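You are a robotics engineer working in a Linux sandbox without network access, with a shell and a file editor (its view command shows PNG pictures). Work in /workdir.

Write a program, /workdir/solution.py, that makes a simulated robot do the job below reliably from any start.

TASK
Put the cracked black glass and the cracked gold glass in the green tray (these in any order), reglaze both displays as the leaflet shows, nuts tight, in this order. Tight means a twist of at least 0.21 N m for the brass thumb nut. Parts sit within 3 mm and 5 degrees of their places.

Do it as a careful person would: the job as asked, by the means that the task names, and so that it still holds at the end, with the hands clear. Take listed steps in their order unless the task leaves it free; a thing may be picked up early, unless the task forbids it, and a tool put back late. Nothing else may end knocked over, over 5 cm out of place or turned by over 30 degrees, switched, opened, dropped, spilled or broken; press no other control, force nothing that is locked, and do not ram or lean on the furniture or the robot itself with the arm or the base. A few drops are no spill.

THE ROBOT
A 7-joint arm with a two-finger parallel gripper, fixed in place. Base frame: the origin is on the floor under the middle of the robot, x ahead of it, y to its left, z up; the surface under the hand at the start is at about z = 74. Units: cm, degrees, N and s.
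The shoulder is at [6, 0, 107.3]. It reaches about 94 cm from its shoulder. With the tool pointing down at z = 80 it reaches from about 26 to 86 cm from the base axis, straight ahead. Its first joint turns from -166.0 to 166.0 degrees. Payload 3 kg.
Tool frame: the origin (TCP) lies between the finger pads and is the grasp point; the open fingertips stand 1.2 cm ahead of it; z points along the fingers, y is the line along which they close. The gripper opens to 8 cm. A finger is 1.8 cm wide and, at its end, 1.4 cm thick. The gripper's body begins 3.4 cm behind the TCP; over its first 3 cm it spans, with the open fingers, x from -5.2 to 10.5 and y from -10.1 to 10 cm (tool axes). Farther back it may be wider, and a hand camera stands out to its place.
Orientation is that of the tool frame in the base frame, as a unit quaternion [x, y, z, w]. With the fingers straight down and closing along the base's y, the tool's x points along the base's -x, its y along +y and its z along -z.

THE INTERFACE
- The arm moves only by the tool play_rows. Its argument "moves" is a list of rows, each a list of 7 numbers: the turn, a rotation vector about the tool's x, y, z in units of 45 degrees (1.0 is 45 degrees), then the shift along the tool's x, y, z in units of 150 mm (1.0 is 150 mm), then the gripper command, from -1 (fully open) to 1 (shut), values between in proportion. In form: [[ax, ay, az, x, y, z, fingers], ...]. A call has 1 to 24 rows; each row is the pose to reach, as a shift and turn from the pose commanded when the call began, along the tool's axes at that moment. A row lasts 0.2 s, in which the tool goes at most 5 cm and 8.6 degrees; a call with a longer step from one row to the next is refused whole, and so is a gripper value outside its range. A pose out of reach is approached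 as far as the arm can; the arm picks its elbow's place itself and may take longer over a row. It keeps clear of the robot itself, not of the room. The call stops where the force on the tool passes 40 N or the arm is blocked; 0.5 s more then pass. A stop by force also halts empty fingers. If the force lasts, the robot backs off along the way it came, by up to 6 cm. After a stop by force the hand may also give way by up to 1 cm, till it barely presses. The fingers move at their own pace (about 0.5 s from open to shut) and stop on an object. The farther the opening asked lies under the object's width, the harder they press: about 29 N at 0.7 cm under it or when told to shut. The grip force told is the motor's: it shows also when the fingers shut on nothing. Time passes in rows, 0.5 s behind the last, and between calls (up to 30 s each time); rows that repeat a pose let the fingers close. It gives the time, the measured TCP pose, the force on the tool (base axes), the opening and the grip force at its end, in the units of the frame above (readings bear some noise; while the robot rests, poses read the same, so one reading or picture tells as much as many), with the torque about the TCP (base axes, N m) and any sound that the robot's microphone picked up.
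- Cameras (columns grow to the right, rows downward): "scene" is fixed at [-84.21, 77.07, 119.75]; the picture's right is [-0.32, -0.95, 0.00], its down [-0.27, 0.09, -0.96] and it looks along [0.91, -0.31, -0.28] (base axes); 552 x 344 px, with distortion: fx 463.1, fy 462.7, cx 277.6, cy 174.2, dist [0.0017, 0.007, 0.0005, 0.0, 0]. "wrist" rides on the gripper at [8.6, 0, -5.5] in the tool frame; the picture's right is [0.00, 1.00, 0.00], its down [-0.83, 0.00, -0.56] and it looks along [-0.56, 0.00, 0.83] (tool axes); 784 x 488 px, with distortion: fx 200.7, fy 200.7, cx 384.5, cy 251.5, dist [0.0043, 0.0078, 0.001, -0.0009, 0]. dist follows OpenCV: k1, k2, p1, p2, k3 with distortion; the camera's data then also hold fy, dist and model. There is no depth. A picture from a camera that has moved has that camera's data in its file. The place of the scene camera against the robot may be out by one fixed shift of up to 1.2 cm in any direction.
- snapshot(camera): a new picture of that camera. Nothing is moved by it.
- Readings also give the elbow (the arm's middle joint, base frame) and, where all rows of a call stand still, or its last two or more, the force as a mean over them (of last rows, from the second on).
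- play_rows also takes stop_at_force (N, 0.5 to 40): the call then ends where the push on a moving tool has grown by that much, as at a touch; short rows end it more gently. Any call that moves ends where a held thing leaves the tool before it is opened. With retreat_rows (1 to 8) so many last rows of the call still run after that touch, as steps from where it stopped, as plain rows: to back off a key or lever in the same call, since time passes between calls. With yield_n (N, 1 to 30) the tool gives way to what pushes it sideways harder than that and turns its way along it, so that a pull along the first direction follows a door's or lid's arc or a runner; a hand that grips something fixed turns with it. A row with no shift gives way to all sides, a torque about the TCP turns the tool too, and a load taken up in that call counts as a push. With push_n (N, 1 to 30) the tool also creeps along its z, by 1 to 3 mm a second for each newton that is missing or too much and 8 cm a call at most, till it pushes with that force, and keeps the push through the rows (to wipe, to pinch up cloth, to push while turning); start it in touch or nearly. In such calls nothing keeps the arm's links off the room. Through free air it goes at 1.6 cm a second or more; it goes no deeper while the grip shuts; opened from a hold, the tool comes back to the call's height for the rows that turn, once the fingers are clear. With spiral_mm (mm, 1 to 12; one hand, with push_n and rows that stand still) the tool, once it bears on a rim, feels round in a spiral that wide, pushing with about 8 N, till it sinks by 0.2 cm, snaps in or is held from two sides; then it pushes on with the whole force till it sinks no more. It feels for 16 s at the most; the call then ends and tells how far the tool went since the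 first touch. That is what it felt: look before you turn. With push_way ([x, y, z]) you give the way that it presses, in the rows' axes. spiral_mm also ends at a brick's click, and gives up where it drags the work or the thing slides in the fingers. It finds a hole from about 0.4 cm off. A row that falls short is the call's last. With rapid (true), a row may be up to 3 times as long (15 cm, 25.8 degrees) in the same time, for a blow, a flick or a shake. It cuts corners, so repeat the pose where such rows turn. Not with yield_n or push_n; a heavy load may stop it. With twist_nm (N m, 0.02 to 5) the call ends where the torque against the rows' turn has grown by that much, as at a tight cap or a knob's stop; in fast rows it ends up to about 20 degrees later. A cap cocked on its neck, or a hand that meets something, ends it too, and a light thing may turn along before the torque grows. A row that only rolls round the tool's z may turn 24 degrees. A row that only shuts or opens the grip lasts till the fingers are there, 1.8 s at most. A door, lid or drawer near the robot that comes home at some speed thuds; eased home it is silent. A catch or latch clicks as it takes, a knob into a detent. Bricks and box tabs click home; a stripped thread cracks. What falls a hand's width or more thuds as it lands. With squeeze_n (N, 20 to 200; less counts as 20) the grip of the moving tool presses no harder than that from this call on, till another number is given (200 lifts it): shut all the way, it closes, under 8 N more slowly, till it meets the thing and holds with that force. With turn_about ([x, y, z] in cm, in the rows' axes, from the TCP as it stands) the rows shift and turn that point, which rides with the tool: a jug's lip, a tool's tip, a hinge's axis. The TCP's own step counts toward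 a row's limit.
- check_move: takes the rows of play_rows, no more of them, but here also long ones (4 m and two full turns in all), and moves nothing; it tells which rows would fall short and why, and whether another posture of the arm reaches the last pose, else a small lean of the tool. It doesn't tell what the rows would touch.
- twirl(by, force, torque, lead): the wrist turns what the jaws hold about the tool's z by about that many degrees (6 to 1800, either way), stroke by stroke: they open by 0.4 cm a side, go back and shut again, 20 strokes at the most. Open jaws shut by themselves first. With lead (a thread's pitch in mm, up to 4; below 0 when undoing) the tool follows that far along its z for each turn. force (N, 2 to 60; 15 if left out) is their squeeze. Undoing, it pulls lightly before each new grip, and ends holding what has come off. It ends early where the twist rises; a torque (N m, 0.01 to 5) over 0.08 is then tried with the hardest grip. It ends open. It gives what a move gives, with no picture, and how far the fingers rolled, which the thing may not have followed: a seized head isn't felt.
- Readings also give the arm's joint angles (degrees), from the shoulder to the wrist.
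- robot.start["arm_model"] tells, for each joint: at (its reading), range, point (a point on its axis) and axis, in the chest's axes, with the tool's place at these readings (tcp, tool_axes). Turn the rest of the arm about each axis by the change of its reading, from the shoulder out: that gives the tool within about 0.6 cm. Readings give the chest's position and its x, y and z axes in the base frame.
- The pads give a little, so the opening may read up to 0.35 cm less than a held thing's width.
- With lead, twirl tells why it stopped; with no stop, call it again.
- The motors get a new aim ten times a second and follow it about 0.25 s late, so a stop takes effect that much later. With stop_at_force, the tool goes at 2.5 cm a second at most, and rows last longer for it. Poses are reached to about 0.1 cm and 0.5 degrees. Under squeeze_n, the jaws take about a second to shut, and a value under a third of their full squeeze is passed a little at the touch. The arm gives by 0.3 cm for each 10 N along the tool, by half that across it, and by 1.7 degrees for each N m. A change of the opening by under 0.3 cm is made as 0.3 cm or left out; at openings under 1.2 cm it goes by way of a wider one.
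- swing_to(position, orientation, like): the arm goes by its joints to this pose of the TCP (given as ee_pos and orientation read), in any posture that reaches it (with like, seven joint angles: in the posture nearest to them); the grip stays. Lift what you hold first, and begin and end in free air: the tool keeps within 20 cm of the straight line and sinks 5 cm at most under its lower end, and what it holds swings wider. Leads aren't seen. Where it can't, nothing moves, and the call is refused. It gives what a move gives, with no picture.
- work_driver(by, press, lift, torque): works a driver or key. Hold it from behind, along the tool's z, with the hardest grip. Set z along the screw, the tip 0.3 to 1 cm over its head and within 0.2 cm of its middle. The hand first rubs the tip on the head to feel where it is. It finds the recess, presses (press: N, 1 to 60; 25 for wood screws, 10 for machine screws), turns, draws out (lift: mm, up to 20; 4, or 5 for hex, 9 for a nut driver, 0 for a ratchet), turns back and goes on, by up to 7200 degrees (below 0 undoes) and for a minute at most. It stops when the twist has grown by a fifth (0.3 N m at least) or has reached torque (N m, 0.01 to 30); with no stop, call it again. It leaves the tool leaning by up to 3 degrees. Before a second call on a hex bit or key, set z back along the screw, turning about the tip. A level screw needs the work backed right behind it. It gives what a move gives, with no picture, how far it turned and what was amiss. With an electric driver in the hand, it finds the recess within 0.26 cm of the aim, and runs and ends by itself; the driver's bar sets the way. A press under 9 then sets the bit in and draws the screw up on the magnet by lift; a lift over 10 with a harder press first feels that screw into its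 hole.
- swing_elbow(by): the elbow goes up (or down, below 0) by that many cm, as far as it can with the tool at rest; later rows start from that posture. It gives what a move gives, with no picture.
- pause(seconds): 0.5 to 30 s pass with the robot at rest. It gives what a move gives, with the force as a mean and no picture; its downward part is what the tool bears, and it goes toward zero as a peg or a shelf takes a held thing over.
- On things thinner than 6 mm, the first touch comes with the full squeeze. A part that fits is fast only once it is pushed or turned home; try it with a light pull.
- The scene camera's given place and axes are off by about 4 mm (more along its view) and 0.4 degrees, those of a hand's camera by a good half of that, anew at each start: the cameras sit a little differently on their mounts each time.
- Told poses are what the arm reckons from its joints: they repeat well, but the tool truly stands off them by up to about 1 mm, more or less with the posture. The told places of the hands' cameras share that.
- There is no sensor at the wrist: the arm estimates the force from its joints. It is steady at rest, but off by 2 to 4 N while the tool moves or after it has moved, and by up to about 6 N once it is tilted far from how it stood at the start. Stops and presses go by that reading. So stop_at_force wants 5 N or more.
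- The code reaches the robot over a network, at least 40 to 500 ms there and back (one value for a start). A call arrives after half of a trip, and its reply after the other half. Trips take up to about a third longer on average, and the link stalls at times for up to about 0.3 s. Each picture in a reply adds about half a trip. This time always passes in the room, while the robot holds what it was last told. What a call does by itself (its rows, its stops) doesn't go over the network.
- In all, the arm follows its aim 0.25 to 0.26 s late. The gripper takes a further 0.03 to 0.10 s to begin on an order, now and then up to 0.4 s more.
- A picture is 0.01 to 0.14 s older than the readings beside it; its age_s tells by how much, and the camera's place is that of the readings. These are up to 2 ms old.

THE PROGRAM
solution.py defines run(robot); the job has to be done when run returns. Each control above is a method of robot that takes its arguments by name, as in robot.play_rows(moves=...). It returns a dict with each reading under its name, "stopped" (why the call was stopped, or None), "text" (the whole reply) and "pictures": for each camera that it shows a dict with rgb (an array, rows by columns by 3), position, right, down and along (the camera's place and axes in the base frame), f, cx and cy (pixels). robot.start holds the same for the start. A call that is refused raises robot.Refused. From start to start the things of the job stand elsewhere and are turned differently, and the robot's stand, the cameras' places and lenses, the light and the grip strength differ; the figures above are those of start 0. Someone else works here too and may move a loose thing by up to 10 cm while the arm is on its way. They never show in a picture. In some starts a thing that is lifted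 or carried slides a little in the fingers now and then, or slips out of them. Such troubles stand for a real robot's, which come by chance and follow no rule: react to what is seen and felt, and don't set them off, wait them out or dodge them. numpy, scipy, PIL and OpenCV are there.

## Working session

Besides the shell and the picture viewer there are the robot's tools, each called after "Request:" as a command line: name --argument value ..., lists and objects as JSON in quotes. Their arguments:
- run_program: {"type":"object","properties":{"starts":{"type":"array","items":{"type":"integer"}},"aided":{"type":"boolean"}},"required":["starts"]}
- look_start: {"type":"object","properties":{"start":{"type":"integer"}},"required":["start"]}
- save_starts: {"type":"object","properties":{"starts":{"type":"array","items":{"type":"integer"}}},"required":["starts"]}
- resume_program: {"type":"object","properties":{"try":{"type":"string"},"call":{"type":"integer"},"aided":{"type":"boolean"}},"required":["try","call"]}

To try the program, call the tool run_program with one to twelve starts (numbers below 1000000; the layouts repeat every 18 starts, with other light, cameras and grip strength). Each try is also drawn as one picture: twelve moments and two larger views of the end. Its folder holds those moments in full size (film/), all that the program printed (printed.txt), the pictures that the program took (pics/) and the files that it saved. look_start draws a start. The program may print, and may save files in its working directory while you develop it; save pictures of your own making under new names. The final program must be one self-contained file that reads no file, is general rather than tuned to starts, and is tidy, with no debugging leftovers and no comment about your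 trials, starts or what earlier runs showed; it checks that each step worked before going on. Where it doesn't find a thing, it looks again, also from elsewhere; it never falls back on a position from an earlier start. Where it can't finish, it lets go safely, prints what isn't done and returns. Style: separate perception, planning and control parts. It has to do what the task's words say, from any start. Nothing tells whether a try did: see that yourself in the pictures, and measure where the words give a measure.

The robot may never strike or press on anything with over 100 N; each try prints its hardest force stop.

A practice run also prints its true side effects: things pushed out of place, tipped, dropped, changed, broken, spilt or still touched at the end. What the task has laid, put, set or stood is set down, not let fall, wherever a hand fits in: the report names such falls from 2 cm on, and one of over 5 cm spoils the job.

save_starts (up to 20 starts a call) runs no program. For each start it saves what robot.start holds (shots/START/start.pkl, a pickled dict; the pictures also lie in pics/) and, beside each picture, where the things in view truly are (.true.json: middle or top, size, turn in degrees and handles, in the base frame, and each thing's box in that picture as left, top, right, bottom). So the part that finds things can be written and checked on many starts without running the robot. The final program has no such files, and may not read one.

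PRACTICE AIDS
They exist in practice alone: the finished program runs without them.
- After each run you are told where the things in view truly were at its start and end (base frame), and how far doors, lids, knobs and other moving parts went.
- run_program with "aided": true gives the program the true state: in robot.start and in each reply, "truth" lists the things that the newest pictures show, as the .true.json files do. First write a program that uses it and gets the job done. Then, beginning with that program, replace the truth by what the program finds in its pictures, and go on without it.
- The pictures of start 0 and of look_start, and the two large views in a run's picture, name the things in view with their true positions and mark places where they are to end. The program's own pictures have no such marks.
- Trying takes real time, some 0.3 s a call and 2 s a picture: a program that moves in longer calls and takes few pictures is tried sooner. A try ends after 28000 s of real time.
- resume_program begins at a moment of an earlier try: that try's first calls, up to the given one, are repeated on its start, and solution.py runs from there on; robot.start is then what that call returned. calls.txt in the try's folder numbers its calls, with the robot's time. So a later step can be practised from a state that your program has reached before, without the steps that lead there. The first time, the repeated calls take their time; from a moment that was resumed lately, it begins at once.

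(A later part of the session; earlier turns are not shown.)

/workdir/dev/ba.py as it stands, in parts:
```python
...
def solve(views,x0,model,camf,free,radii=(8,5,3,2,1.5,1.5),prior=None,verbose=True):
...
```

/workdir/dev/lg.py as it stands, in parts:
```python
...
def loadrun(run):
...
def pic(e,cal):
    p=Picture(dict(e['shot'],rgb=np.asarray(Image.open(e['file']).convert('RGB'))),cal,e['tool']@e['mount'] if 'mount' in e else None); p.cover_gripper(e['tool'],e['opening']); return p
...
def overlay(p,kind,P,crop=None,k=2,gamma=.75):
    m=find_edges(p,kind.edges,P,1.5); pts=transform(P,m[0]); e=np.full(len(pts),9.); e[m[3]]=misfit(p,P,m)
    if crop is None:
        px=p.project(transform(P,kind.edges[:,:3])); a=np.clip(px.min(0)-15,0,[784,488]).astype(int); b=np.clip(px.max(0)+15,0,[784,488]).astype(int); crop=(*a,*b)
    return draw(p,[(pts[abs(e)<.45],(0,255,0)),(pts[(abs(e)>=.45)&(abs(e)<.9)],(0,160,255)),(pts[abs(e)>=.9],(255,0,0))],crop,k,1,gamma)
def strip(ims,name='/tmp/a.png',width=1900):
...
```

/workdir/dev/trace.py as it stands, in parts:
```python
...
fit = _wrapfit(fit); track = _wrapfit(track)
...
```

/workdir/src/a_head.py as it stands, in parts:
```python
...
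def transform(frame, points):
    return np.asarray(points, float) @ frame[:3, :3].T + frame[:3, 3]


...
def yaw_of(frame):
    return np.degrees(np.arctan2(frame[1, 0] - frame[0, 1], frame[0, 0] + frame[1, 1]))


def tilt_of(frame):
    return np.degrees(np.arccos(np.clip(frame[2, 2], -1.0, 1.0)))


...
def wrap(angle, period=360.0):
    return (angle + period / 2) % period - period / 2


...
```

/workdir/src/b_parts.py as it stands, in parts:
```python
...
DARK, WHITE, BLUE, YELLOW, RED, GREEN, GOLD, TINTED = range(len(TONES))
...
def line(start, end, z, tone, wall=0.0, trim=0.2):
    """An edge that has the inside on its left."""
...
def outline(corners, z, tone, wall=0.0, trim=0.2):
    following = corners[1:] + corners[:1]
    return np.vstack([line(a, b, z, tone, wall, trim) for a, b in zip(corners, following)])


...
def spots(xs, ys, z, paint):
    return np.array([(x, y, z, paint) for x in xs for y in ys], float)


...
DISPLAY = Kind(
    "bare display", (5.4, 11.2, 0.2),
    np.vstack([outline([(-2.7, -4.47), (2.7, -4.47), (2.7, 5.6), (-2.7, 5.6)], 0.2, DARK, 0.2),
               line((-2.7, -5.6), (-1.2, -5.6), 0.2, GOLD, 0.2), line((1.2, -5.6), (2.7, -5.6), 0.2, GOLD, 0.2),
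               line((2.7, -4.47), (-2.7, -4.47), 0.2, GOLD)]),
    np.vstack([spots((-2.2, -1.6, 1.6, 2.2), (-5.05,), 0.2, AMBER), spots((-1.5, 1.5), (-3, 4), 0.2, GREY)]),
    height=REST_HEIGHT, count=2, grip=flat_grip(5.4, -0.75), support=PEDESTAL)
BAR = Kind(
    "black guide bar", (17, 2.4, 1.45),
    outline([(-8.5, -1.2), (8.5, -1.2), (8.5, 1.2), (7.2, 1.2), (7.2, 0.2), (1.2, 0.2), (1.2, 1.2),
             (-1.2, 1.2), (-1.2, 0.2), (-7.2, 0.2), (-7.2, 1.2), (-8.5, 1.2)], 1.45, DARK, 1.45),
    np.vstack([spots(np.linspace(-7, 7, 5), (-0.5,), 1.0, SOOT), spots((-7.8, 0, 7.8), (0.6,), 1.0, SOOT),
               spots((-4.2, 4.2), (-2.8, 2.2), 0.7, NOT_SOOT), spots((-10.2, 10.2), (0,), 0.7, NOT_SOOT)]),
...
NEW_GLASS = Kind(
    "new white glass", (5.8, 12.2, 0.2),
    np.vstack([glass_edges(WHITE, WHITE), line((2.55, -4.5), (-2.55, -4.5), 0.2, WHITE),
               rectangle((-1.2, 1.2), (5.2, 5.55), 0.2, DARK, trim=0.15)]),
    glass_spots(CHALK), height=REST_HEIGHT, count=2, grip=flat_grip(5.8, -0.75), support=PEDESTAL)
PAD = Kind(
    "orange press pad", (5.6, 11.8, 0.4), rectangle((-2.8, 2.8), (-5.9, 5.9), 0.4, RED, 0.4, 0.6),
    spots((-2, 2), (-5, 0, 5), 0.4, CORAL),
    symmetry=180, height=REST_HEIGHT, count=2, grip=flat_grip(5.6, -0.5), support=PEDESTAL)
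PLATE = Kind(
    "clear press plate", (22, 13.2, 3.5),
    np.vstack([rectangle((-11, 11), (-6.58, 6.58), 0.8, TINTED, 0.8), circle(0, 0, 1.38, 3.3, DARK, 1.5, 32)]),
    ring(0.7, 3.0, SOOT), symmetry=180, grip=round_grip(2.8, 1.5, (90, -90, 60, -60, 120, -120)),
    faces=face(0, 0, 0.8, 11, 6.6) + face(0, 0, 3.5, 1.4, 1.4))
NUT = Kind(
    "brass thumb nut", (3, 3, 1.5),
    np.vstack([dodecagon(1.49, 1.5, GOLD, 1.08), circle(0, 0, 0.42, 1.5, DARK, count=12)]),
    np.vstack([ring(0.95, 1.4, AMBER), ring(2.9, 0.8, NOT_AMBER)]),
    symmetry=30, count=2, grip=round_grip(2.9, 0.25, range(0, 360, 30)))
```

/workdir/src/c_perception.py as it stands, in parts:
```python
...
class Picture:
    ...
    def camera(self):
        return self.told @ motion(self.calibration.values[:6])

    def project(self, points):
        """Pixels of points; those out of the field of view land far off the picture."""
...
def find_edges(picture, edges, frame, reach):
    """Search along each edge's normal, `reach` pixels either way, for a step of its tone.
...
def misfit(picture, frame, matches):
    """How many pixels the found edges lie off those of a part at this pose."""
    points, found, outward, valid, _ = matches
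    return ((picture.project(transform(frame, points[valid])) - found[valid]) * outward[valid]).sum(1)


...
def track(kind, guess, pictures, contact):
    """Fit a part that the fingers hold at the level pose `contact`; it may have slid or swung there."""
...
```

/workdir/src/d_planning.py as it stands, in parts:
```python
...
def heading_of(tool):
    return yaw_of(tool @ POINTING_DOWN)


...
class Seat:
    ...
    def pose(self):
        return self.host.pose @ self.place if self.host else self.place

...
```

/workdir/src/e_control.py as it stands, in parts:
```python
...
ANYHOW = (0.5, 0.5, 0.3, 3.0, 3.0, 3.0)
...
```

```bash
cd /workdir && cat src/f_job.py && cat dev/lg.py dev/st.py dev/errs.py dev/trace.py dev/tight1.py
```

```text
# ============================================================================
# The job
# ============================================================================

DISPLAY_Z, GLASS_Z, PAD_Z, PLATE_Z = 0.58, 0.78, 0.98, 1.45
PLATE_TOP = PLATE_Z + 0.8
THREAD_START, THREAD_PITCH = STUD_TOP - 0.6, 0.125
TIGHTENING_TORQUE = 0.4           # N m; well over the 0.21 asked for, as the arm's sense of it is rough


class Job:
    def __init__(self, robot):
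        self.arm = Arm(robot)
        self.bench = Bench(self.arm)
        self.handler = Handler(self.arm, self.bench)
        self.rests, self.bars, self.nuts = [], [], []
        self.steps = [("find the mould and the parts", self.get_ready),
                      ("put the cracked glasses in the tray", self.scrap_glasses),
                      ("lay the displays on their beds", self.lay_displays),
                      ("set the guide bars on their dowels", self.set_bars),
                      ("lay the new glasses", self.lay_glasses),
                      ("lay the press pads", self.lay_pads),
                      ("set the press plate over the studs", self.set_plate),
                      ("put the nuts on the studs", self.start_nuts),
                      ("tighten the nuts", self.tighten_nuts)]

    def bring(self, kind, seat, fasten=None):
        return self.handler.transfer(self.bench.find(kind, seat.pose), seat, fasten)

    def get_ready(self):
        self.bench.find_mould()
        self.bench.take_stock()

    def scrap_glasses(self):
        bench = self.bench
        tray = bench.find(TRAY, bench.mould)
        for kind, x in ((GOLD_GLASS, 1.5), (BLACK_GLASS, -1.5)):
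            glass = bench.find(kind, bench.mould)
            self.rests.append(glass.pose)
            self.handler.transfer(glass, Seat(pose(x, 0, 0.6), 0.5, (1.5, 0.8, 8), tray))

    def lay_displays(self):
        bench = self.bench
        for rest in self.rests:
            bench.add(DISPLAY, rest)
        for x in (BED_X, -BED_X):
            self.bring(DISPLAY, Seat(bench.mould @ pose(x, 0, DISPLAY_Z), PIN_TOP - DISPLAY_Z))

    def set_bars(self):
        self.bars = [self.bring(BAR, Seat(self.bench.mould @ pose(0, y, 0, yaw), DOWEL_TOP))
                     for y, yaw in ((-BAR_Y, 0), (BAR_Y, 180))]

    def pocket_seat(self, x, z):
        near, far = self.bars
        return Seat(pocket(near.pose, far.pose, x, self.bench.mould[2, 3] + z), BAR.size[2] - z)

    def lay_glasses(self):
        for x in (BED_X, -BED_X):
            self.bring(NEW_GLASS, self.pocket_seat(x, GLASS_Z))

    def lay_pads(self):
        for x in (BED_X, -BED_X):
            self.bring(PAD, self.pocket_seat(x, PAD_Z))

    def set_plate(self):
        self.bring(PLATE, Seat(self.bench.mould @ pose(z=PLATE_Z), STUD_TOP - PLATE_Z, studded=True))

    def start_nuts(self):
        for x in (STUD_X, -STUD_X):
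            seat = Seat(self.bench.mould @ pose(x, 0, THREAD_START), STUD_TOP - THREAD_START, (0.25, 0.25, 6),
                        studded=True)
            self.nuts.append(self.bring(NUT, seat, lambda: self.arm.twirl(600, TIGHTENING_TORQUE, THREAD_PITCH)))

    def gap_under(self, nut):
        """Straddle a nut on its stud and see how far it stands over the plate."""
        arm, mould = self.arm, self.bench.mould
        x = np.sign(np.linalg.solve(mould, nut.pose)[0, 3]) * STUD_X
        stud = mould @ pose(x)
        if apart(arm.tool, stud) > 0.5:
            arm.asked_opening = NUT.grip.span + 1.4
            above = tool_pose(*stud[:2, 3], nut.pose[2, 3] + 3.5, 0)
            above = tool_pose(*above[:3, 3], arm.kinematics.bearing(above) + 40)
            arm.travel(above, self.bench.clear_height(above))
        picture = arm.look()
        guesses = [at_height(stud, mould[2, 3] + z) @ pose(yaw=yaw)
                   for z in np.arange(PLATE_TOP, THREAD_START + 0.2, 0.3) for yaw in (0, 15)]
        sighting = max((fit(NUT, guess, [picture], (0.02, 0.02, 0.5, 0.3, 0.3, 8)) for guess in guesses),
                       key=lambda s: s.merit)
        if sighting.merit > 0.6 * CONVINCING:
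            nut.pose = sighting.pose
        tool = tool_pose(*stud[:2, 3], nut.pose[2, 3] + 0.45 + FINGERTIPS, heading_of(arm.tool))
        arm.settle(raised(tool, 0.5))
        arm.lower(tool)
        return nut.pose[2, 3] - mould[2, 3] - PLATE_TOP

    def tighten_nuts(self):
        arm = self.arm
        for nut in self.nuts:
            for _ in range(6):
                way = self.gap_under(nut) - 0.1
                if way < 0.04 or arm.twirl(min(360 * way / THREAD_PITCH, 900), TIGHTENING_TORQUE, THREAD_PITCH):
                    break
        firm = 0
        for nut in self.nuts[::-1] * 6:
            self.gap_under(nut)
            stopped = arm.twirl(180, TIGHTENING_TORQUE, THREAD_PITCH)
            firm = firm + 1 if stopped else 0
            if firm == 3:
                return
        raise Unfinished("the nuts do not come tight")

    def withdraw(self):
        self.handler.put_back()
        self.arm.lift(10)


def run(robot):
    job = Job(robot)
    for index, (_, step) in enumerate(job.steps):
        try:
            step()
        except (Unfinished, robot.Refused) as trouble:
            print(f"Stopped: {trouble}. Not done: " + "; ".join(name for name, _ in job.steps[index:]) + ".")
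            break
    else:
        print("Both displays are reglazed and the nuts are tight.")
    job.withdraw()
import pickle,glob,json,sys,time
from PIL import Image
exec(''.join(open(f).read() for f in sorted(glob.glob('/workdir/src/[a-f]_*.py'))))
np.set_printoptions(precision=2,suppress=True,linewidth=170)
def loadrun(run):
    d=glob.glob(f'/workdir/runs/{run}*')[0]
    L=pickle.load(open(d+'/log.pkl','rb')); cal=Calibration(); M=None
    fs=sorted((f for f in glob.glob(d+'/pics/*_wrist.png')),key=lambda f:int(f.split('/')[-1].split('_')[0]))
    E=[e for e in L if isinstance(e,dict)]; fs=fs[-len(E):]
    for e in L:
        if not isinstance(e,dict): M,cal.values=e[0],e[1].copy()
    for e,f in zip(E,fs): e['file']=f
    return M,cal,E
def pic(e,cal):
    p=Picture(dict(e['shot'],rgb=np.asarray(Image.open(e['file']).convert('RGB'))),cal,e['tool']@e['mount'] if 'mount' in e else None); p.cover_gripper(e['tool'],e['opening']); return p
def draw(p,items,crop=None,k=2,gain=1,gamma=1):
    im=cv2.resize(np.clip(255*(p.rgb*gain/255)**gamma,0,255).astype(np.uint8),None,fx=k,fy=k,interpolation=cv2.INTER_CUBIC)
    for pts,col in items:
        for u,v in (p.project(pts)+.5)*k-.5:
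            if abs(u)<9000 and abs(v)<9000: cv2.circle(im,(int(u*16),int(v*16)),14,col,-1,cv2.LINE_AA,4)
    if crop: im=im[crop[1]*k:crop[3]*k,crop[0]*k:crop[2]*k]
    return im
def save(ims,name='/tmp/a.png',cols=2):
    h=max(i.shape[0] for i in ims);w=max(i.shape[1] for i in ims);rows=-(-len(ims)//cols);O=np.zeros((h*rows,w*min(cols,len(ims)),3),np.uint8)
    for n,i in enumerate(ims): O[(n//cols)*h:(n//cols)*h+i.shape[0],(n%cols)*w:(n%cols)*w+i.shape[1]]=i
    Image.fromarray(O).save(name)
def true(e,name,near=None):
    L=[pose(*t['centre'][:2],t['foot_top_z'][0],t['yaw']+180*('guide bar' in name)) for t in e['truth'] if t['name']==name]
    return L if near is None else min(L,key=lambda P:apart(P,near))
def overlay(p,kind,P,crop=None,k=2,gamma=.75):
    m=find_edges(p,kind.edges,P,1.5); pts=transform(P,m[0]); e=np.full(len(pts),9.); e[m[3]]=misfit(p,P,m)
    if crop is None:
        px=p.project(transform(P,kind.edges[:,:3])); a=np.clip(px.min(0)-15,0,[784,488]).astype(int); b=np.clip(px.max(0)+15,0,[784,488]).astype(int); crop=(*a,*b)
    return draw(p,[(pts[abs(e)<.45],(0,255,0)),(pts[(abs(e)>=.45)&(abs(e)<.9)],(0,160,255)),(pts[abs(e)>=.9],(255,0,0))],crop,k,1,gamma)
def strip(ims,name='/tmp/a.png',width=1900):
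    rows=[[]]
    for i in ims:
        if sum(j.shape[1] for j in rows[-1])+i.shape[1]>width and rows[-1]: rows.append([])
        rows[-1].append(i)
    O=np.zeros((sum(max(i.shape[0] for i in r) for r in rows),max(sum(i.shape[1] for i in r) for r in rows),3),np.uint8); y=0
    for r in rows:
        x=0
        for i in r: O[y:y+i.shape[0],x:x+i.shape[1]]=i; x+=i.shape[1]
        y+=max(i.shape[0] for i in r)
    Image.fromarray(O).save(name)
# per-run digest: for each transfer, events worth knowing
import sys,re,glob
for d in sorted(sum((glob.glob(f'/workdir/runs/{a}*') for a in sys.argv[1:]),[]),key=lambda d:(d.split('/')[-1][:3],int(d.split('start')[-1]))):
    try: L=open(d+'/trace.txt').read().split('\n')
    except OSError: continue
    out=[];cur=None
    for l in L:
        m=re.match(r'(\w[\w ]+) at \(',l)
        if m: cur=dict(n=m[1].split()[-2][:3]+m[1].split()[-1][:2],ev='',z=None); out.append(cur); continue
        if cur is None: continue
        if 'grasp h' in l:
            cur['z']=None; g=re.search(r'(-?[\d.]+) *\] lean (\d+)',l); cur['ev']+='g'+(f'L{g[2]}' if g[2]!='0' else '')
        if 'grasp NONE' in l: cur['ev']+='N'
        if 'left the tool' in l: cur['ev']+='[DROP]'
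        elif 'STOP' in l: cur['ev']+='[40N]' if 'limit' in l else 's'
        if 'SPIRAL' in l: cur['ev']+='@'
        if 'SHORT' in l: cur['ev']+='[short]'
        if 'put_back holding=True' in l: cur['ev']+='P'
        if 'LOOK_FOR' in l and 'display' not in l or 'LOOK_FOR' in l and 'bar' in cur['n']: cur['ev']+='F'
        m=re.search(r'hold\[(.*)\]',l)
        if m:
            z=float(m[1].split()[2]); cur['ev']+='.'
            if cur['z'] is not None and abs(z-cur['z'])>.2: cur['ev']+=f'({z-cur["z"]:+.1f})'
            cur['z']=z
    print(d.split('/')[-1],' '.join(o['n']+':'+o['ev'].replace('g...','',1) for o in out if o['ev']!='g...'),L[-2][:12])
exec(open('/workdir/dev/lg.py').read())
import collections
for d in sorted(glob.glob(f'/workdir/runs/{sys.argv[1]}*'),key=lambda d:int(d.split('start')[-1])):
    M,cal,E=loadrun(d.split('/')[-1]+'/../'+d.split('/')[-1]); R=collections.defaultdict(list)
    for e in E:
        for name,g,P,m in e['fits']:
            T=[t for t in e['truth'] if t['name']==name]
            if not T or m<.4 or not e['label'].startswith(('check','measure')): continue
            t=min(T,key=lambda t:np.hypot(*(np.array(t['centre'][:2])-P[:2,3])))
            R[name.split()[-2][:3]+name.split()[-1][:2]].append(M[:2,:2].T@(P[:2,3]-t['centre'][:2]))
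    print(d.split('start')[-1].rjust(2),' '.join(f'{k} {np.mean(v,0)[0]*100:+3.0f},{np.mean(v,0)[1]*100:+3.0f}' for k,v in R.items() if k[:3] not in ('gol','bla')))


# ---- dev tracing (not part of the final program) ----
import pickle, sys, time as _time
np.set_printoptions(precision=2, suppress=True, linewidth=170)
LOG = []; _out = open('trace.txt', 'w'); _S = {}
def note(*a): print(*a, file=_out, flush=True)
def _where(n=2):
    f = sys._getframe(n); names = []
    while f and len(names) < 3:
        if f.f_code.co_name not in ('<listcomp>', '<genexpr>', '<lambda>', 'move', '_w'): names.append(f.f_code.co_name)
        f = f.f_back
    return '<'.join(names)
def _rel(P):
    M = _S['job'].bench.mould
    if M is None: M = np.eye(4)
    R = np.linalg.solve(M, P); r = step_between(levelled(R), R)
    return f'({R[0,3]:.2f} {R[1,3]:.2f} {R[2,3]:.2f} y{yaw_of(R):.1f} t{r[3]:.1f},{r[4]:.1f})'
class _Proxy:
    def __init__(s, r): s.r = r; s.start = r.start; s.Refused = r.Refused; s.n = 0
    def __getattr__(s, name):
        def _w(**k):
            s.n += 1; r = getattr(s.r, name)(**k)
            if name == 'snapshot':
                a = _S['job'].arm; shot = r['pictures']['wrist']
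                LOG.append(dict(label=_where(3), call=s.n, tool=a.tool, mount=a.mount, opening=a.opening, truth=r.get('truth') or [], fits=[], shot={k: v for k, v in shot.items() if k != 'rgb'}))
            elif name == 'twirl': note(f'  #{s.n} twirl {k["by"]:.0f} rolled {r.get("fingers rolled")} strokes {r.get("strokes")} z{r["ee_pos"][2]} q7 {r["joint angles"][6]} t{r["t"]}', r['stopped'] or '')
            elif 'spiral_mm' in k: note(f'  #{s.n} SPIRAL z{r["ee_pos"][2]} t{r["t"]}', r['stopped'], [l for l in r['text'].split('\n') if 'spiral' in l or 'touch' in l])
            elif r.get('stopped'): note(f'  #{s.n} STOP {_where(3)}: {r["stopped"][8:70]} F={r["wrist_force"]} w={r["grip_width"]}')
            elif 'short' in r['text']: note(f'  #{s.n} SHORT {_where(3)}', r['text'][-200:])
            return r
        return _w
def _wrapfit(fn):
    def _w(kind, guess, pictures, *a, **k):
        s = fn(kind, guess, pictures, *a, **k); c = sys._getframe(1).f_code.co_name
        if c not in ('track', '<listcomp>', '<genexpr>', 'detect', 'accounts_for'):
            d = step_between(guess, s.pose); LOG[-1]['fits'].append((kind.name, guess, s.pose, s.merit))
            T = [t for t in LOG[-1]['truth'] if t['name'] == kind.name]; tr = ''
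            if T: t = min(T, key=lambda t: np.hypot(*(np.array(t['centre'][:2]) - s.pose[:2, 3]))); tr = f' err{s.pose[:2,3]-t["centre"][:2]}'
            if c == 'measure_hold': tr += f' hold{np.linalg.solve(_S["job"].arm.tool, s.pose)[:3,3]}'
            note(f'  #{_S["robot"].n} {c[:12]:12s} {_rel(s.pose)} m{s.merit:.2f} moved {np.linalg.norm(d[:3]):.2f}/{np.linalg.norm(d[3:]):.1f}{tr}')
        return s
    return _w
fit = _wrapfit(fit); track = _wrapfit(track)
def _trace(cls, name, before=None, after=None):
    fn = getattr(cls, name)
    def _w(self, *a, **k):
        if before: note(before(self, *a, **k))
        r = fn(self, *a, **k)
        if after: note(after(self, r, *a, **k))
        return r
    setattr(cls, name, _w)
_trace(Handler, 'transfer', lambda s, p, *a: f'{p.kind.name} at {_rel(p.pose)} t={s.arm.reading["t"]} #{_S["robot"].n}')
_trace(Handler, 'approach', None, lambda s, r, *a: '  grasp ' + ('NONE' if r[0] is None else f'h{heading_of(r[0].tool):.0f} {transform(r[0].tool,(0,0,1.2))} lean {180-tilt_of(r[0].tool):.0f} open {r[0].opening:.1f}'))
_trace(Bench, 'look_for', lambda s, k, *a: f'  LOOK_FOR {k.name} #{_S["robot"].n}', lambda s, r, *a: f'   found {_rel(r)}')
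_trace(Handler, 'put_back', lambda s: f'  put_back holding={s.hold is not None}')
_trace(Bench, 'find_mould', None, lambda s, r: (LOG.append((s.mould, s.arm.calibration.values.copy())), f'mould {s.mould[:3,3]} {yaw_of(s.mould):.2f} cal {s.arm.calibration.values}')[1])
_trace(Bench, 'take_stock', None, lambda s, r: 'stock ' + ' '.join(p.kind.name.split()[-1] for p in s.parts) + ' leaflets ' + ' '.join(_rel(l) for l in s.leaflets))
_trace(Job, 'gap_under', None, lambda s, r, n: f'  #{_S["robot"].n} gap {r:.2f} {_rel(n.pose)}')
_trace(Job, '__init__', lambda s, r: _S.update(job=s) or 'start')
_run = run
def run(robot):
    _S['robot'] = _Proxy(robot); t = _time.time()
    try: _run(_S['robot'])
    finally:
        note(f'real {_time.time()-t:.0f}s cpu {_time.process_time():.0f}s pictures {len(LOG)}'); pickle.dump(LOG, open('log.pkl', 'wb'))

def _tighten(self):
    arm = self.arm
    for nut in self.nuts:
        for _ in range(5):
            way = self.gap_under(nut) + 0.0
            if way < 0.04 or arm.twirl(min(360 * way / THREAD_PITCH, 900), TIGHTENING_TORQUE, THREAD_PITCH):
                break
    note('RUNDOWN DONE', _S['robot'].n)
    for nut in self.nuts[::-1]:
        self.gap_under(nut); arm.twirl(360, 0.3, THREAD_PITCH); note(arm.reading['text'][:700].replace('\n', ' | '))
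    for nut in self.nuts:
        for rep in range(2):
            self.gap_under(nut); home = arm.tool
            tq = lambda: -arm.reading['ft_torque'][2]
            arm.set_opening(0); arm.play([arm.tool] * 4); out = [f'{tq():.2f}/{arm.opening}/{arm.reading["gripper_force"]}']
            for k in range(6):
                t = arm.tool; arm.play([t @ pose(yaw=a) for a in (2, 4, 6, 8, 8, 8, 8, 8)]); out.append(f'{tq():.2f}/{arm.opening}')
            arm.set_opening(4.0); arm.play([arm.tool] * 4); out.append(f'open {tq():.2f}')
            note('  ROLL', *out); arm.move(home)
        self.gap_under(nut)
Job.tighten_nuts = _tighten
```

```bash
cd /workdir && cat > /tmp/side.py <<'EOF'
exec(open('/workdir/dev/lg.py').read())
import collections
# residual (cm) of found edges vs model at TRUE pose, by side, for a list of candidate lines
def resid(kind_name, lines, runs, labels=('check','measure','approach','pick')):
    out=collections.defaultdict(list)
    for d in runs:
        M,cal,E=loadrun(d+'/../'+d)
        for e in E:
            if not e['label'].startswith(labels): continue
            F=[f for f in e['fits'] if f[0]==kind_name and f[3]>.4]
            if not F: continue
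            T=[t for t in e['truth'] if t['name']==kind_name]
            if not T: continue
            P0=F[0][2]; t=min(T,key=lambda t:np.hypot(*(np.array(t['centre'][:2])-P0[:2,3])))
            if tilt_of(P0)>1: continue
            P=pose(*t['centre'][:2],t['foot_top_z'][0],t['yaw'])
            if abs(wrap(yaw_of(P)-yaw_of(P0)))>90: P=P@pose(yaw=180)
            p=pic(e,cal); eye=np.linalg.solve(P,p.camera[:,3])[:3]
            for nm,L in lines.items():
                m=find_edges(p,L,P,4.0)
                if m[3].sum()<3: continue
                er=misfit(p,P,m); pts=m[0][m[3]]; n=np.r_[L[0,3:5],0]
                sc=((p.project(transform(P,pts+0.01*n))-p.project(transform(P,pts)))*m[2][m[3]]).sum(1)/0.01
                slope=((eye-pts.mean(0))@n)/(eye[2]-pts[0,2])
                out[nm].append((d,e['label'][:5],slope,np.median(-er/sc),np.median(abs(sc))))
    return out
runs=[f'027_start{s}' for s in (2,4,8,10,12,15,17)]
if sys.argv[1]=='d':
    lines={'left':line((-2.7,5.6),(-2.7,-4.47),.2,DARK),'right':line((2.7,-4.47),(2.7,5.6),.2,DARK),'top':line((2.7,5.6),(-2.7,5.6),.2,DARK),
       'borderD':line((-2.7,-4.47),(2.7,-4.47),.2,DARK),'borderG':line((2.7,-4.47),(-2.7,-4.47),.2,GOLD),'end':np.vstack([line((-2.7,-5.6),(-1.2,-5.6),.2,GOLD),line((1.2,-5.6),(2.7,-5.6),.2,GOLD)]),
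       'endmid':line((-1.0,-5.6),(1.0,-5.6),.2,GOLD)}
    R=resid('bare display',lines,runs)
else:
    lines={'x-':line((-11,6.58),(-11,-6.58),.8,TINTED),'x+':line((11,-6.58),(11,6.58),.8,TINTED),'y+':line((11,6.58),(-11,6.58),.8,TINTED),'y-':line((-11,-6.58),(11,-6.58),.8,TINTED)}
    R=resid('clear press plate',lines,runs)
for nm,v in R.items():
    a=np.array([x[2:] for x in v]); print(nm,len(v))
    for lo,hi in ((-9,-1.3),(-1.3,-.8),(-.8,-.4),(-.4,0),(0,.4),(.4,.8),(.8,9)):
        k=(a[:,0]>lo)&(a[:,0]<=hi)
        if k.sum(): print(f'   slope {a[k,0].mean():5.2f} n{k.sum():3d} outward {np.median(a[k,1]):+.3f} sd {a[k,1].std():.3f} px/cm {a[k,2].mean():.1f}')
EOF
python3 /tmp/side.py d; python3 /tmp/side.py p
```

```text
left 82
   slope -0.46 n 53 outward +0.055 sd 0.056 px/cm 24.5
   slope -0.27 n 29 outward +0.012 sd 0.045 px/cm 16.3
right 82
   slope -0.46 n 53 outward -0.012 sd 0.049 px/cm 24.8
   slope -0.27 n 29 outward -0.019 sd 0.043 px/cm 16.2
top 82
   slope -2.08 n 55 outward +0.105 sd 0.160 px/cm 8.7
   slope -1.19 n 27 outward +0.044 sd 0.078 px/cm 8.9
borderD 81
   slope  0.28 n 71 outward -0.042 sd 0.041 px/cm 29.0
   slope  0.44 n  8 outward -0.057 sd 0.044 px/cm 29.3
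   slope  0.95 n  2 outward -0.052 sd 0.013 px/cm 17.9
borderG 80
   slope -0.98 n  1 outward +0.184 sd 0.000 px/cm 17.9
   slope -0.44 n  8 outward +0.005 sd 0.027 px/cm 29.2
   slope -0.28 n 71 outward -0.005 sd 0.041 px/cm 28.9
end 81
   slope  0.13 n 78 outward -0.013 sd 0.036 px/cm 35.9
   slope  0.67 n  3 outward -0.103 sd 0.063 px/cm 19.4
endmid 64
   slope  0.13 n 64 outward -0.010 sd 0.044 px/cm 35.9
x- 41
   slope -1.72 n 30 outward +0.073 sd 0.111 px/cm 12.0
   slope -0.96 n 10 outward -0.026 sd 0.036 px/cm 19.5
   slope -0.59 n  1 outward -0.087 sd 0.000 px/cm 20.9
x+ 41
   slope -1.61 n 17 outward -0.015 sd 0.128 px/cm 13.1
   slope -0.96 n 18 outward +0.031 sd 0.077 px/cm 24.2
   slope -0.61 n  6 outward +0.030 sd 0.040 px/cm 22.0
y+ 42
   slope -1.89 n 12 outward +0.000 sd 0.096 px/cm 7.2
   slope  0.13 n 30 outward -0.021 sd 0.040 px/cm 24.9
y- 42
   slope -1.85 n 22 outward +0.126 sd 0.195 px/cm 7.9
   slope -1.26 n  8 outward +0.070 sd 0.068 px/cm 8.1
   slope  0.21 n 12 outward +0.028 sd 0.042 px/cm 28.6
```

```bash
cd /workdir && python3 - <<'EOF'
import re
s=open('src/b_parts.py').read()
old=s[s.index('    np.vstack([outline([(-2.7, -4.47)'):s.index('    np.vstack([spots((-2.2, -1.6, 1.6, 2.2)')]
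new='''    np.vstack([line((2.7, -4.45), (2.7, 5.6), 0.2, DARK, 0.2), line((2.7, 5.6), (-2.7, 5.6), 0.2, DARK, 0.2),
               line((-2.7, 5.6), (-2.7, -4.45), 0.2, DARK, 0.2),
               line((-2.7, -4.43), (2.7, -4.43), 0.2, DARK), line((2.7, -4.47), (-2.7, -4.47), 0.2, GOLD),
               line((-2.7, -5.6), (-1.2, -5.6), 0.2, GOLD), line((1.2, -5.6), (2.7, -5.6), 0.2, GOLD)]),
'''
open('src/b_parts.py','w').write(s.replace(old,new))
EOF
cat > dev/refit.py <<'EOF'
# refit held/checked parts on stored pictures with the current model; mean error vs truth in mould axes
exec(open('/workdir/dev/lg.py').read())
import collections
from multiprocessing import Pool
KINDS={k.name:k for k in (DISPLAY,BAR,NEW_GLASS,PAD,PLATE,NUT)}
def one(d):
    M,cal,E=loadrun(d+'/../'+d); R=collections.defaultdict(list)
    for e in E:
        for name,g,P,m in e['fits']:
            if name not in KINDS or (len(sys.argv)>2 and sys.argv[2] not in name): continue
            T=[t for t in e['truth'] if t['name']==name]
            if not T or m<.4 or not e['label'].startswith(('check','measure')): continue
            k=KINDS[name]; p=pic(e,cal)
            if e['label'].startswith('measure'):
                s=track(k,g,[p],pose(*transform(e['tool'],(0,0,.4)),heading_of(e['tool'])))
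            else: s=fit(k,g,[p],ANYHOW)
            P=s.pose; t=min(T,key=lambda t:np.hypot(*(np.array(t['centre'][:2])-P[:2,3])))
            R[name.split()[-2][:3]+name.split()[-1][:2]+e['label'][0].upper()].append(np.r_[M[:2,:2].T@(P[:2,3]-t['centre'][:2]),P[2,3]-t['foot_top_z'][0],s.merit])
    return d.split('start')[-1].rjust(2)+' '+' | '.join(f'{k} '+','.join(f'{x*100:+3.0f}' for x in np.mean(v,0))+f' sd{np.std(v,0)[1]*100:.0f}' for k,v in R.items())
ds=[d.split('/')[-1] for d in sorted(glob.glob(f'/workdir/runs/{sys.argv[1]}*'),key=lambda d:int(d.split('start')[-1]))]
with Pool(4) as p:
    for l in p.map(one,ds): print(l)
EOF
nproc; python3 dev/refit.py 027 display; python3 dev/refit.py 027 plate;  python3 -c "
exec(open('/workdir/dev/lg.py').read())
M,cal,E=loadrun('027_start15'); print(E[40]['truth'][:2])"
```

```text
2
 2 bardiM  -1, +0, +5,+82 sd4 | bardiC  +2, -1, +3,+82 sd1
 4 bardiM  -6, -3, +2,+89 sd2 | bardiC  -3, -4, -5,+78 sd0
 5 bardiM  -0, -0,+12,+88 sd4 | bardiC  +3, -0, +4,+81 sd4
 6 bardiM  -5, -5,+11,+88 sd4 | bardiC  -1, -5, +3,+80 sd6
 8 bardiM  -1, +2,+11,+80 sd2 | bardiC  +1, +0, +4,+82 sd0
10 bardiM  -6, -1, +4,+85 sd3 | bardiC  -4, -0, -3,+84 sd1
11 
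12 bardiM  +0, +1, +4,+87 sd2 | bardiC  +0, -4, -1,+83 sd2
13 bardiM  -1, -0, +4,+85 sd2 | bardiC  +1, -2, -4,+80 sd4
15 bardiM  -6,+18,+20,+78 sd16 | bardiC  -5, +7,+13,+76 sd6
16 bardiM  -7, -6, +5,+79 sd2 | bardiC  -7, -8, -0,+80 sd2
17 bardiM  -9, -2, +5,+82 sd2 | bardiC  -9, -3, +2,+78 sd1
 2 preplM  +1,+17, +3,+60 sd2 | preplC  -2, +9, -3,+83 sd0
 4 preplM  -7, +3, -0,+73 sd1 | preplC  -4, +5, -8,+70 sd0
 5 
 6 preplM  -6, +7,+11,+70 sd2 | preplC  -4, +6, +1,+80 sd0
 8 preplM  -0,+12,+10,+75 sd3 | preplC  -4,+10, -1,+85 sd0
10 preplM  -7,+12, -0,+65 sd4 | preplC  -8, +7, -8,+77 sd0
11 
12 preplM  +6,+12, +7,+70 sd2 | preplC  +1,+15, -5,+89 sd0
13 
15 preplM  -9,+19, +9,+61 sd3 | preplC  -7,+20, +4,+87 sd0
16 
17 preplM  -1,+10, +7,+69 sd4 | preplC -11, +6, -2,+73 sd0
[{'name': 'cracked black glass', 'centre': [36.4, 67.4, 74.7], 'size': [5.8, 12.2, 0.2], 'yaw': -45.0, 'tilt': 4, 'foot_top_z': [74.4, 75.0]}, {'name': 'scrap', 'top': [37.6, 66.3, 74.4], 'size': [15.4, 14.4], 'yaw': -45.0}]
```

```bash
cd /workdir && cat > /tmp/v.py <<'EOF'
exec(open('/workdir/dev/lg.py').read())
M,cal,E=loadrun('027_start15'); ims=[]
for i,e in enumerate(E):
    for name,g,P,m in e['fits']:
        if name=='bare display' and e['label'].startswith('measure'):
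            p=pic(e,cal); s=track(DISPLAY,g,[p],pose(*transform(e['tool'],(0,0,.4)),heading_of(e['tool'])))
            t=min([t for t in e['truth'] if t['name']==name],key=lambda t:np.hypot(*(np.array(t['centre'][:2])-P[:2,3])))
            print(i,e['label'][:30],np.r_[M[:2,:2].T@(s.pose[:2,3]-t['centre'][:2]),s.pose[2,3]-t['foot_top_z'][0]],t['foot_top_z'],round(tilt_of(s.pose),2),round(s.merit,2), np.linalg.solve(e['tool'],s.pose)[:3,3])
            ims.append(overlay(p,DISPLAY,s.pose,(230,60,540,400),3))
strip([ims[1],ims[2]])
EOF
python3 /tmp/v.py
```

```text
38 measure_hold<carry<place [-0.12  0.28  0.12] [80.7, 81.0] 0.94 0.69 [-1.98 -0.    0.43]
39 measure_hold<hover<place [-0.01  0.39  0.08] [77.3, 77.6] 3.08 0.68 [-2.1   0.01  0.41]
40 measure_hold<place<transfer [-0.08  0.15  0.31] [76.7, 77.4] 1.64 0.82 [-1.92  0.02  0.41]
41 measure_hold<hover<place [-0.07  0.47  0.15] [77.2, 77.6] 4.8 0.75 [-2.19  0.01  0.41]
42 measure_hold<place<transfer [-0.03  0.2   0.26] [76.8, 77.3] 0.9 0.85 [-1.87  0.01  0.38]
43 measure_hold<hover<place [-0.07  0.33  0.1 ] [77.3, 77.6] 2.39 0.67 [-2.02 -0.    0.4 ]
44 measure_hold<hover<place [-0.05  0.34  0.19] [77.2, 77.8] 0.06 0.71 [-2.02  0.    0.41]
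45 measure_hold<place<transfer [-0.08  0.14  0.19] [76.9, 77.3] 0.21 0.8 [-1.85 -0.    0.37]
53 measure_hold<carry<place [-0.08  0.11  0.23] [78.8, 79.1] 1.64 0.75 [2.11 0.01 0.52]
54 measure_hold<hover<place [-0.07  0.07  0.23] [77.0, 77.5] 1.23 0.95 [2.13 0.   0.58]
55 measure_hold<place<transfer [-0.03 -0.01  0.25] [76.6, 77.0] 0.88 0.78 [2.12 0.   0.56]
62 measure_hold<carry<place [-0.05  0.01  0.18] [81.0, 81.3] 0.45 0.84 [ 2.12 -0.01  0.39]
63 measure_hold<hover<place [-0.08 -0.01  0.24] [77.1, 77.5] 0.62 0.82 [ 2.12 -0.01  0.38]
64 measure_hold<place<transfer [-0.07 -0.    0.22] [76.9, 77.2] 0.51 0.8 [ 2.12 -0.    0.39]
```

View /tmp/a.png

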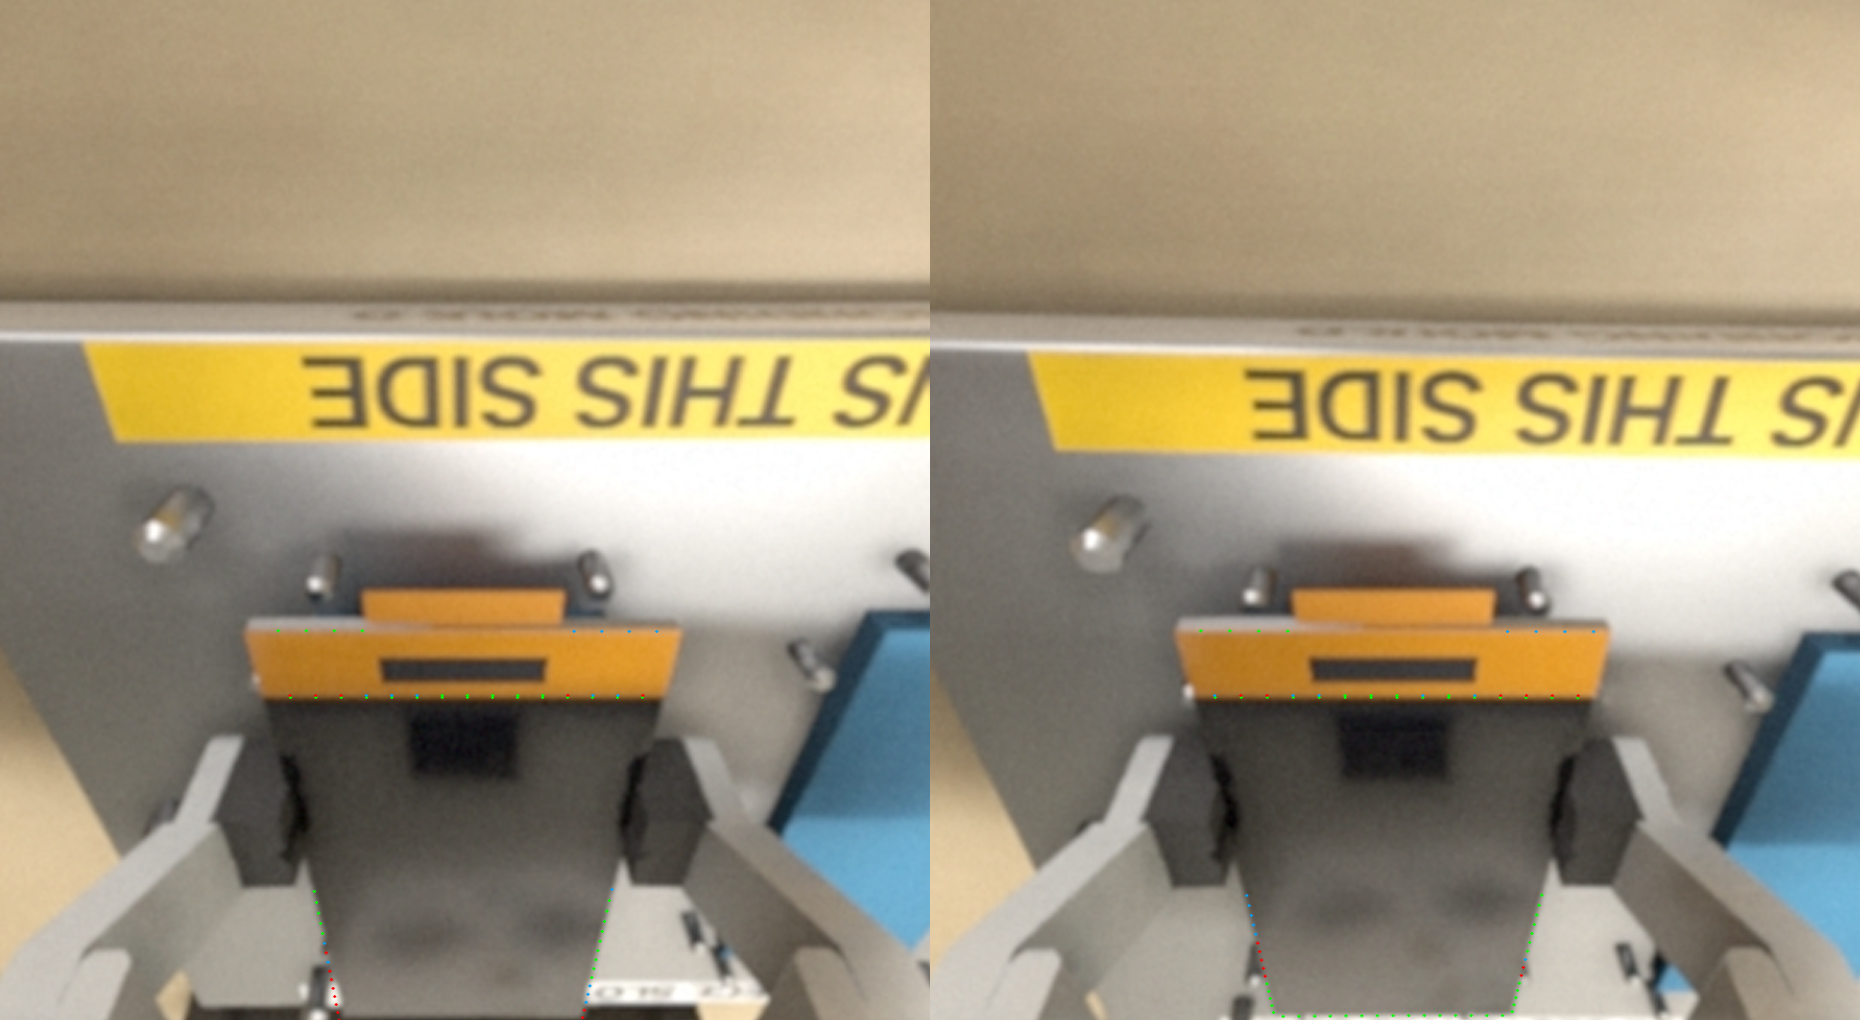

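```bash
cd /workdir && cat > /tmp/v.py <<'EOF'
exec(open('/workdir/dev/lg.py').read())
ims=[]
for run in ('027_start15','027_start12'):
    M,cal,E=loadrun(run)
    for i,e in enumerate(E):
        for name,g,P,m in e['fits']:
            if name=='clear press plate' and e['label'].startswith('measure_hold<hover') :
                p=pic(e,cal); ims.append(overlay(p,PLATE,P,(0,100,784,420),2)); break
        else: continue
        break
strip(ims,width=1600)
EOF
python3 /tmp/v.py
```

```text
(no output)
```

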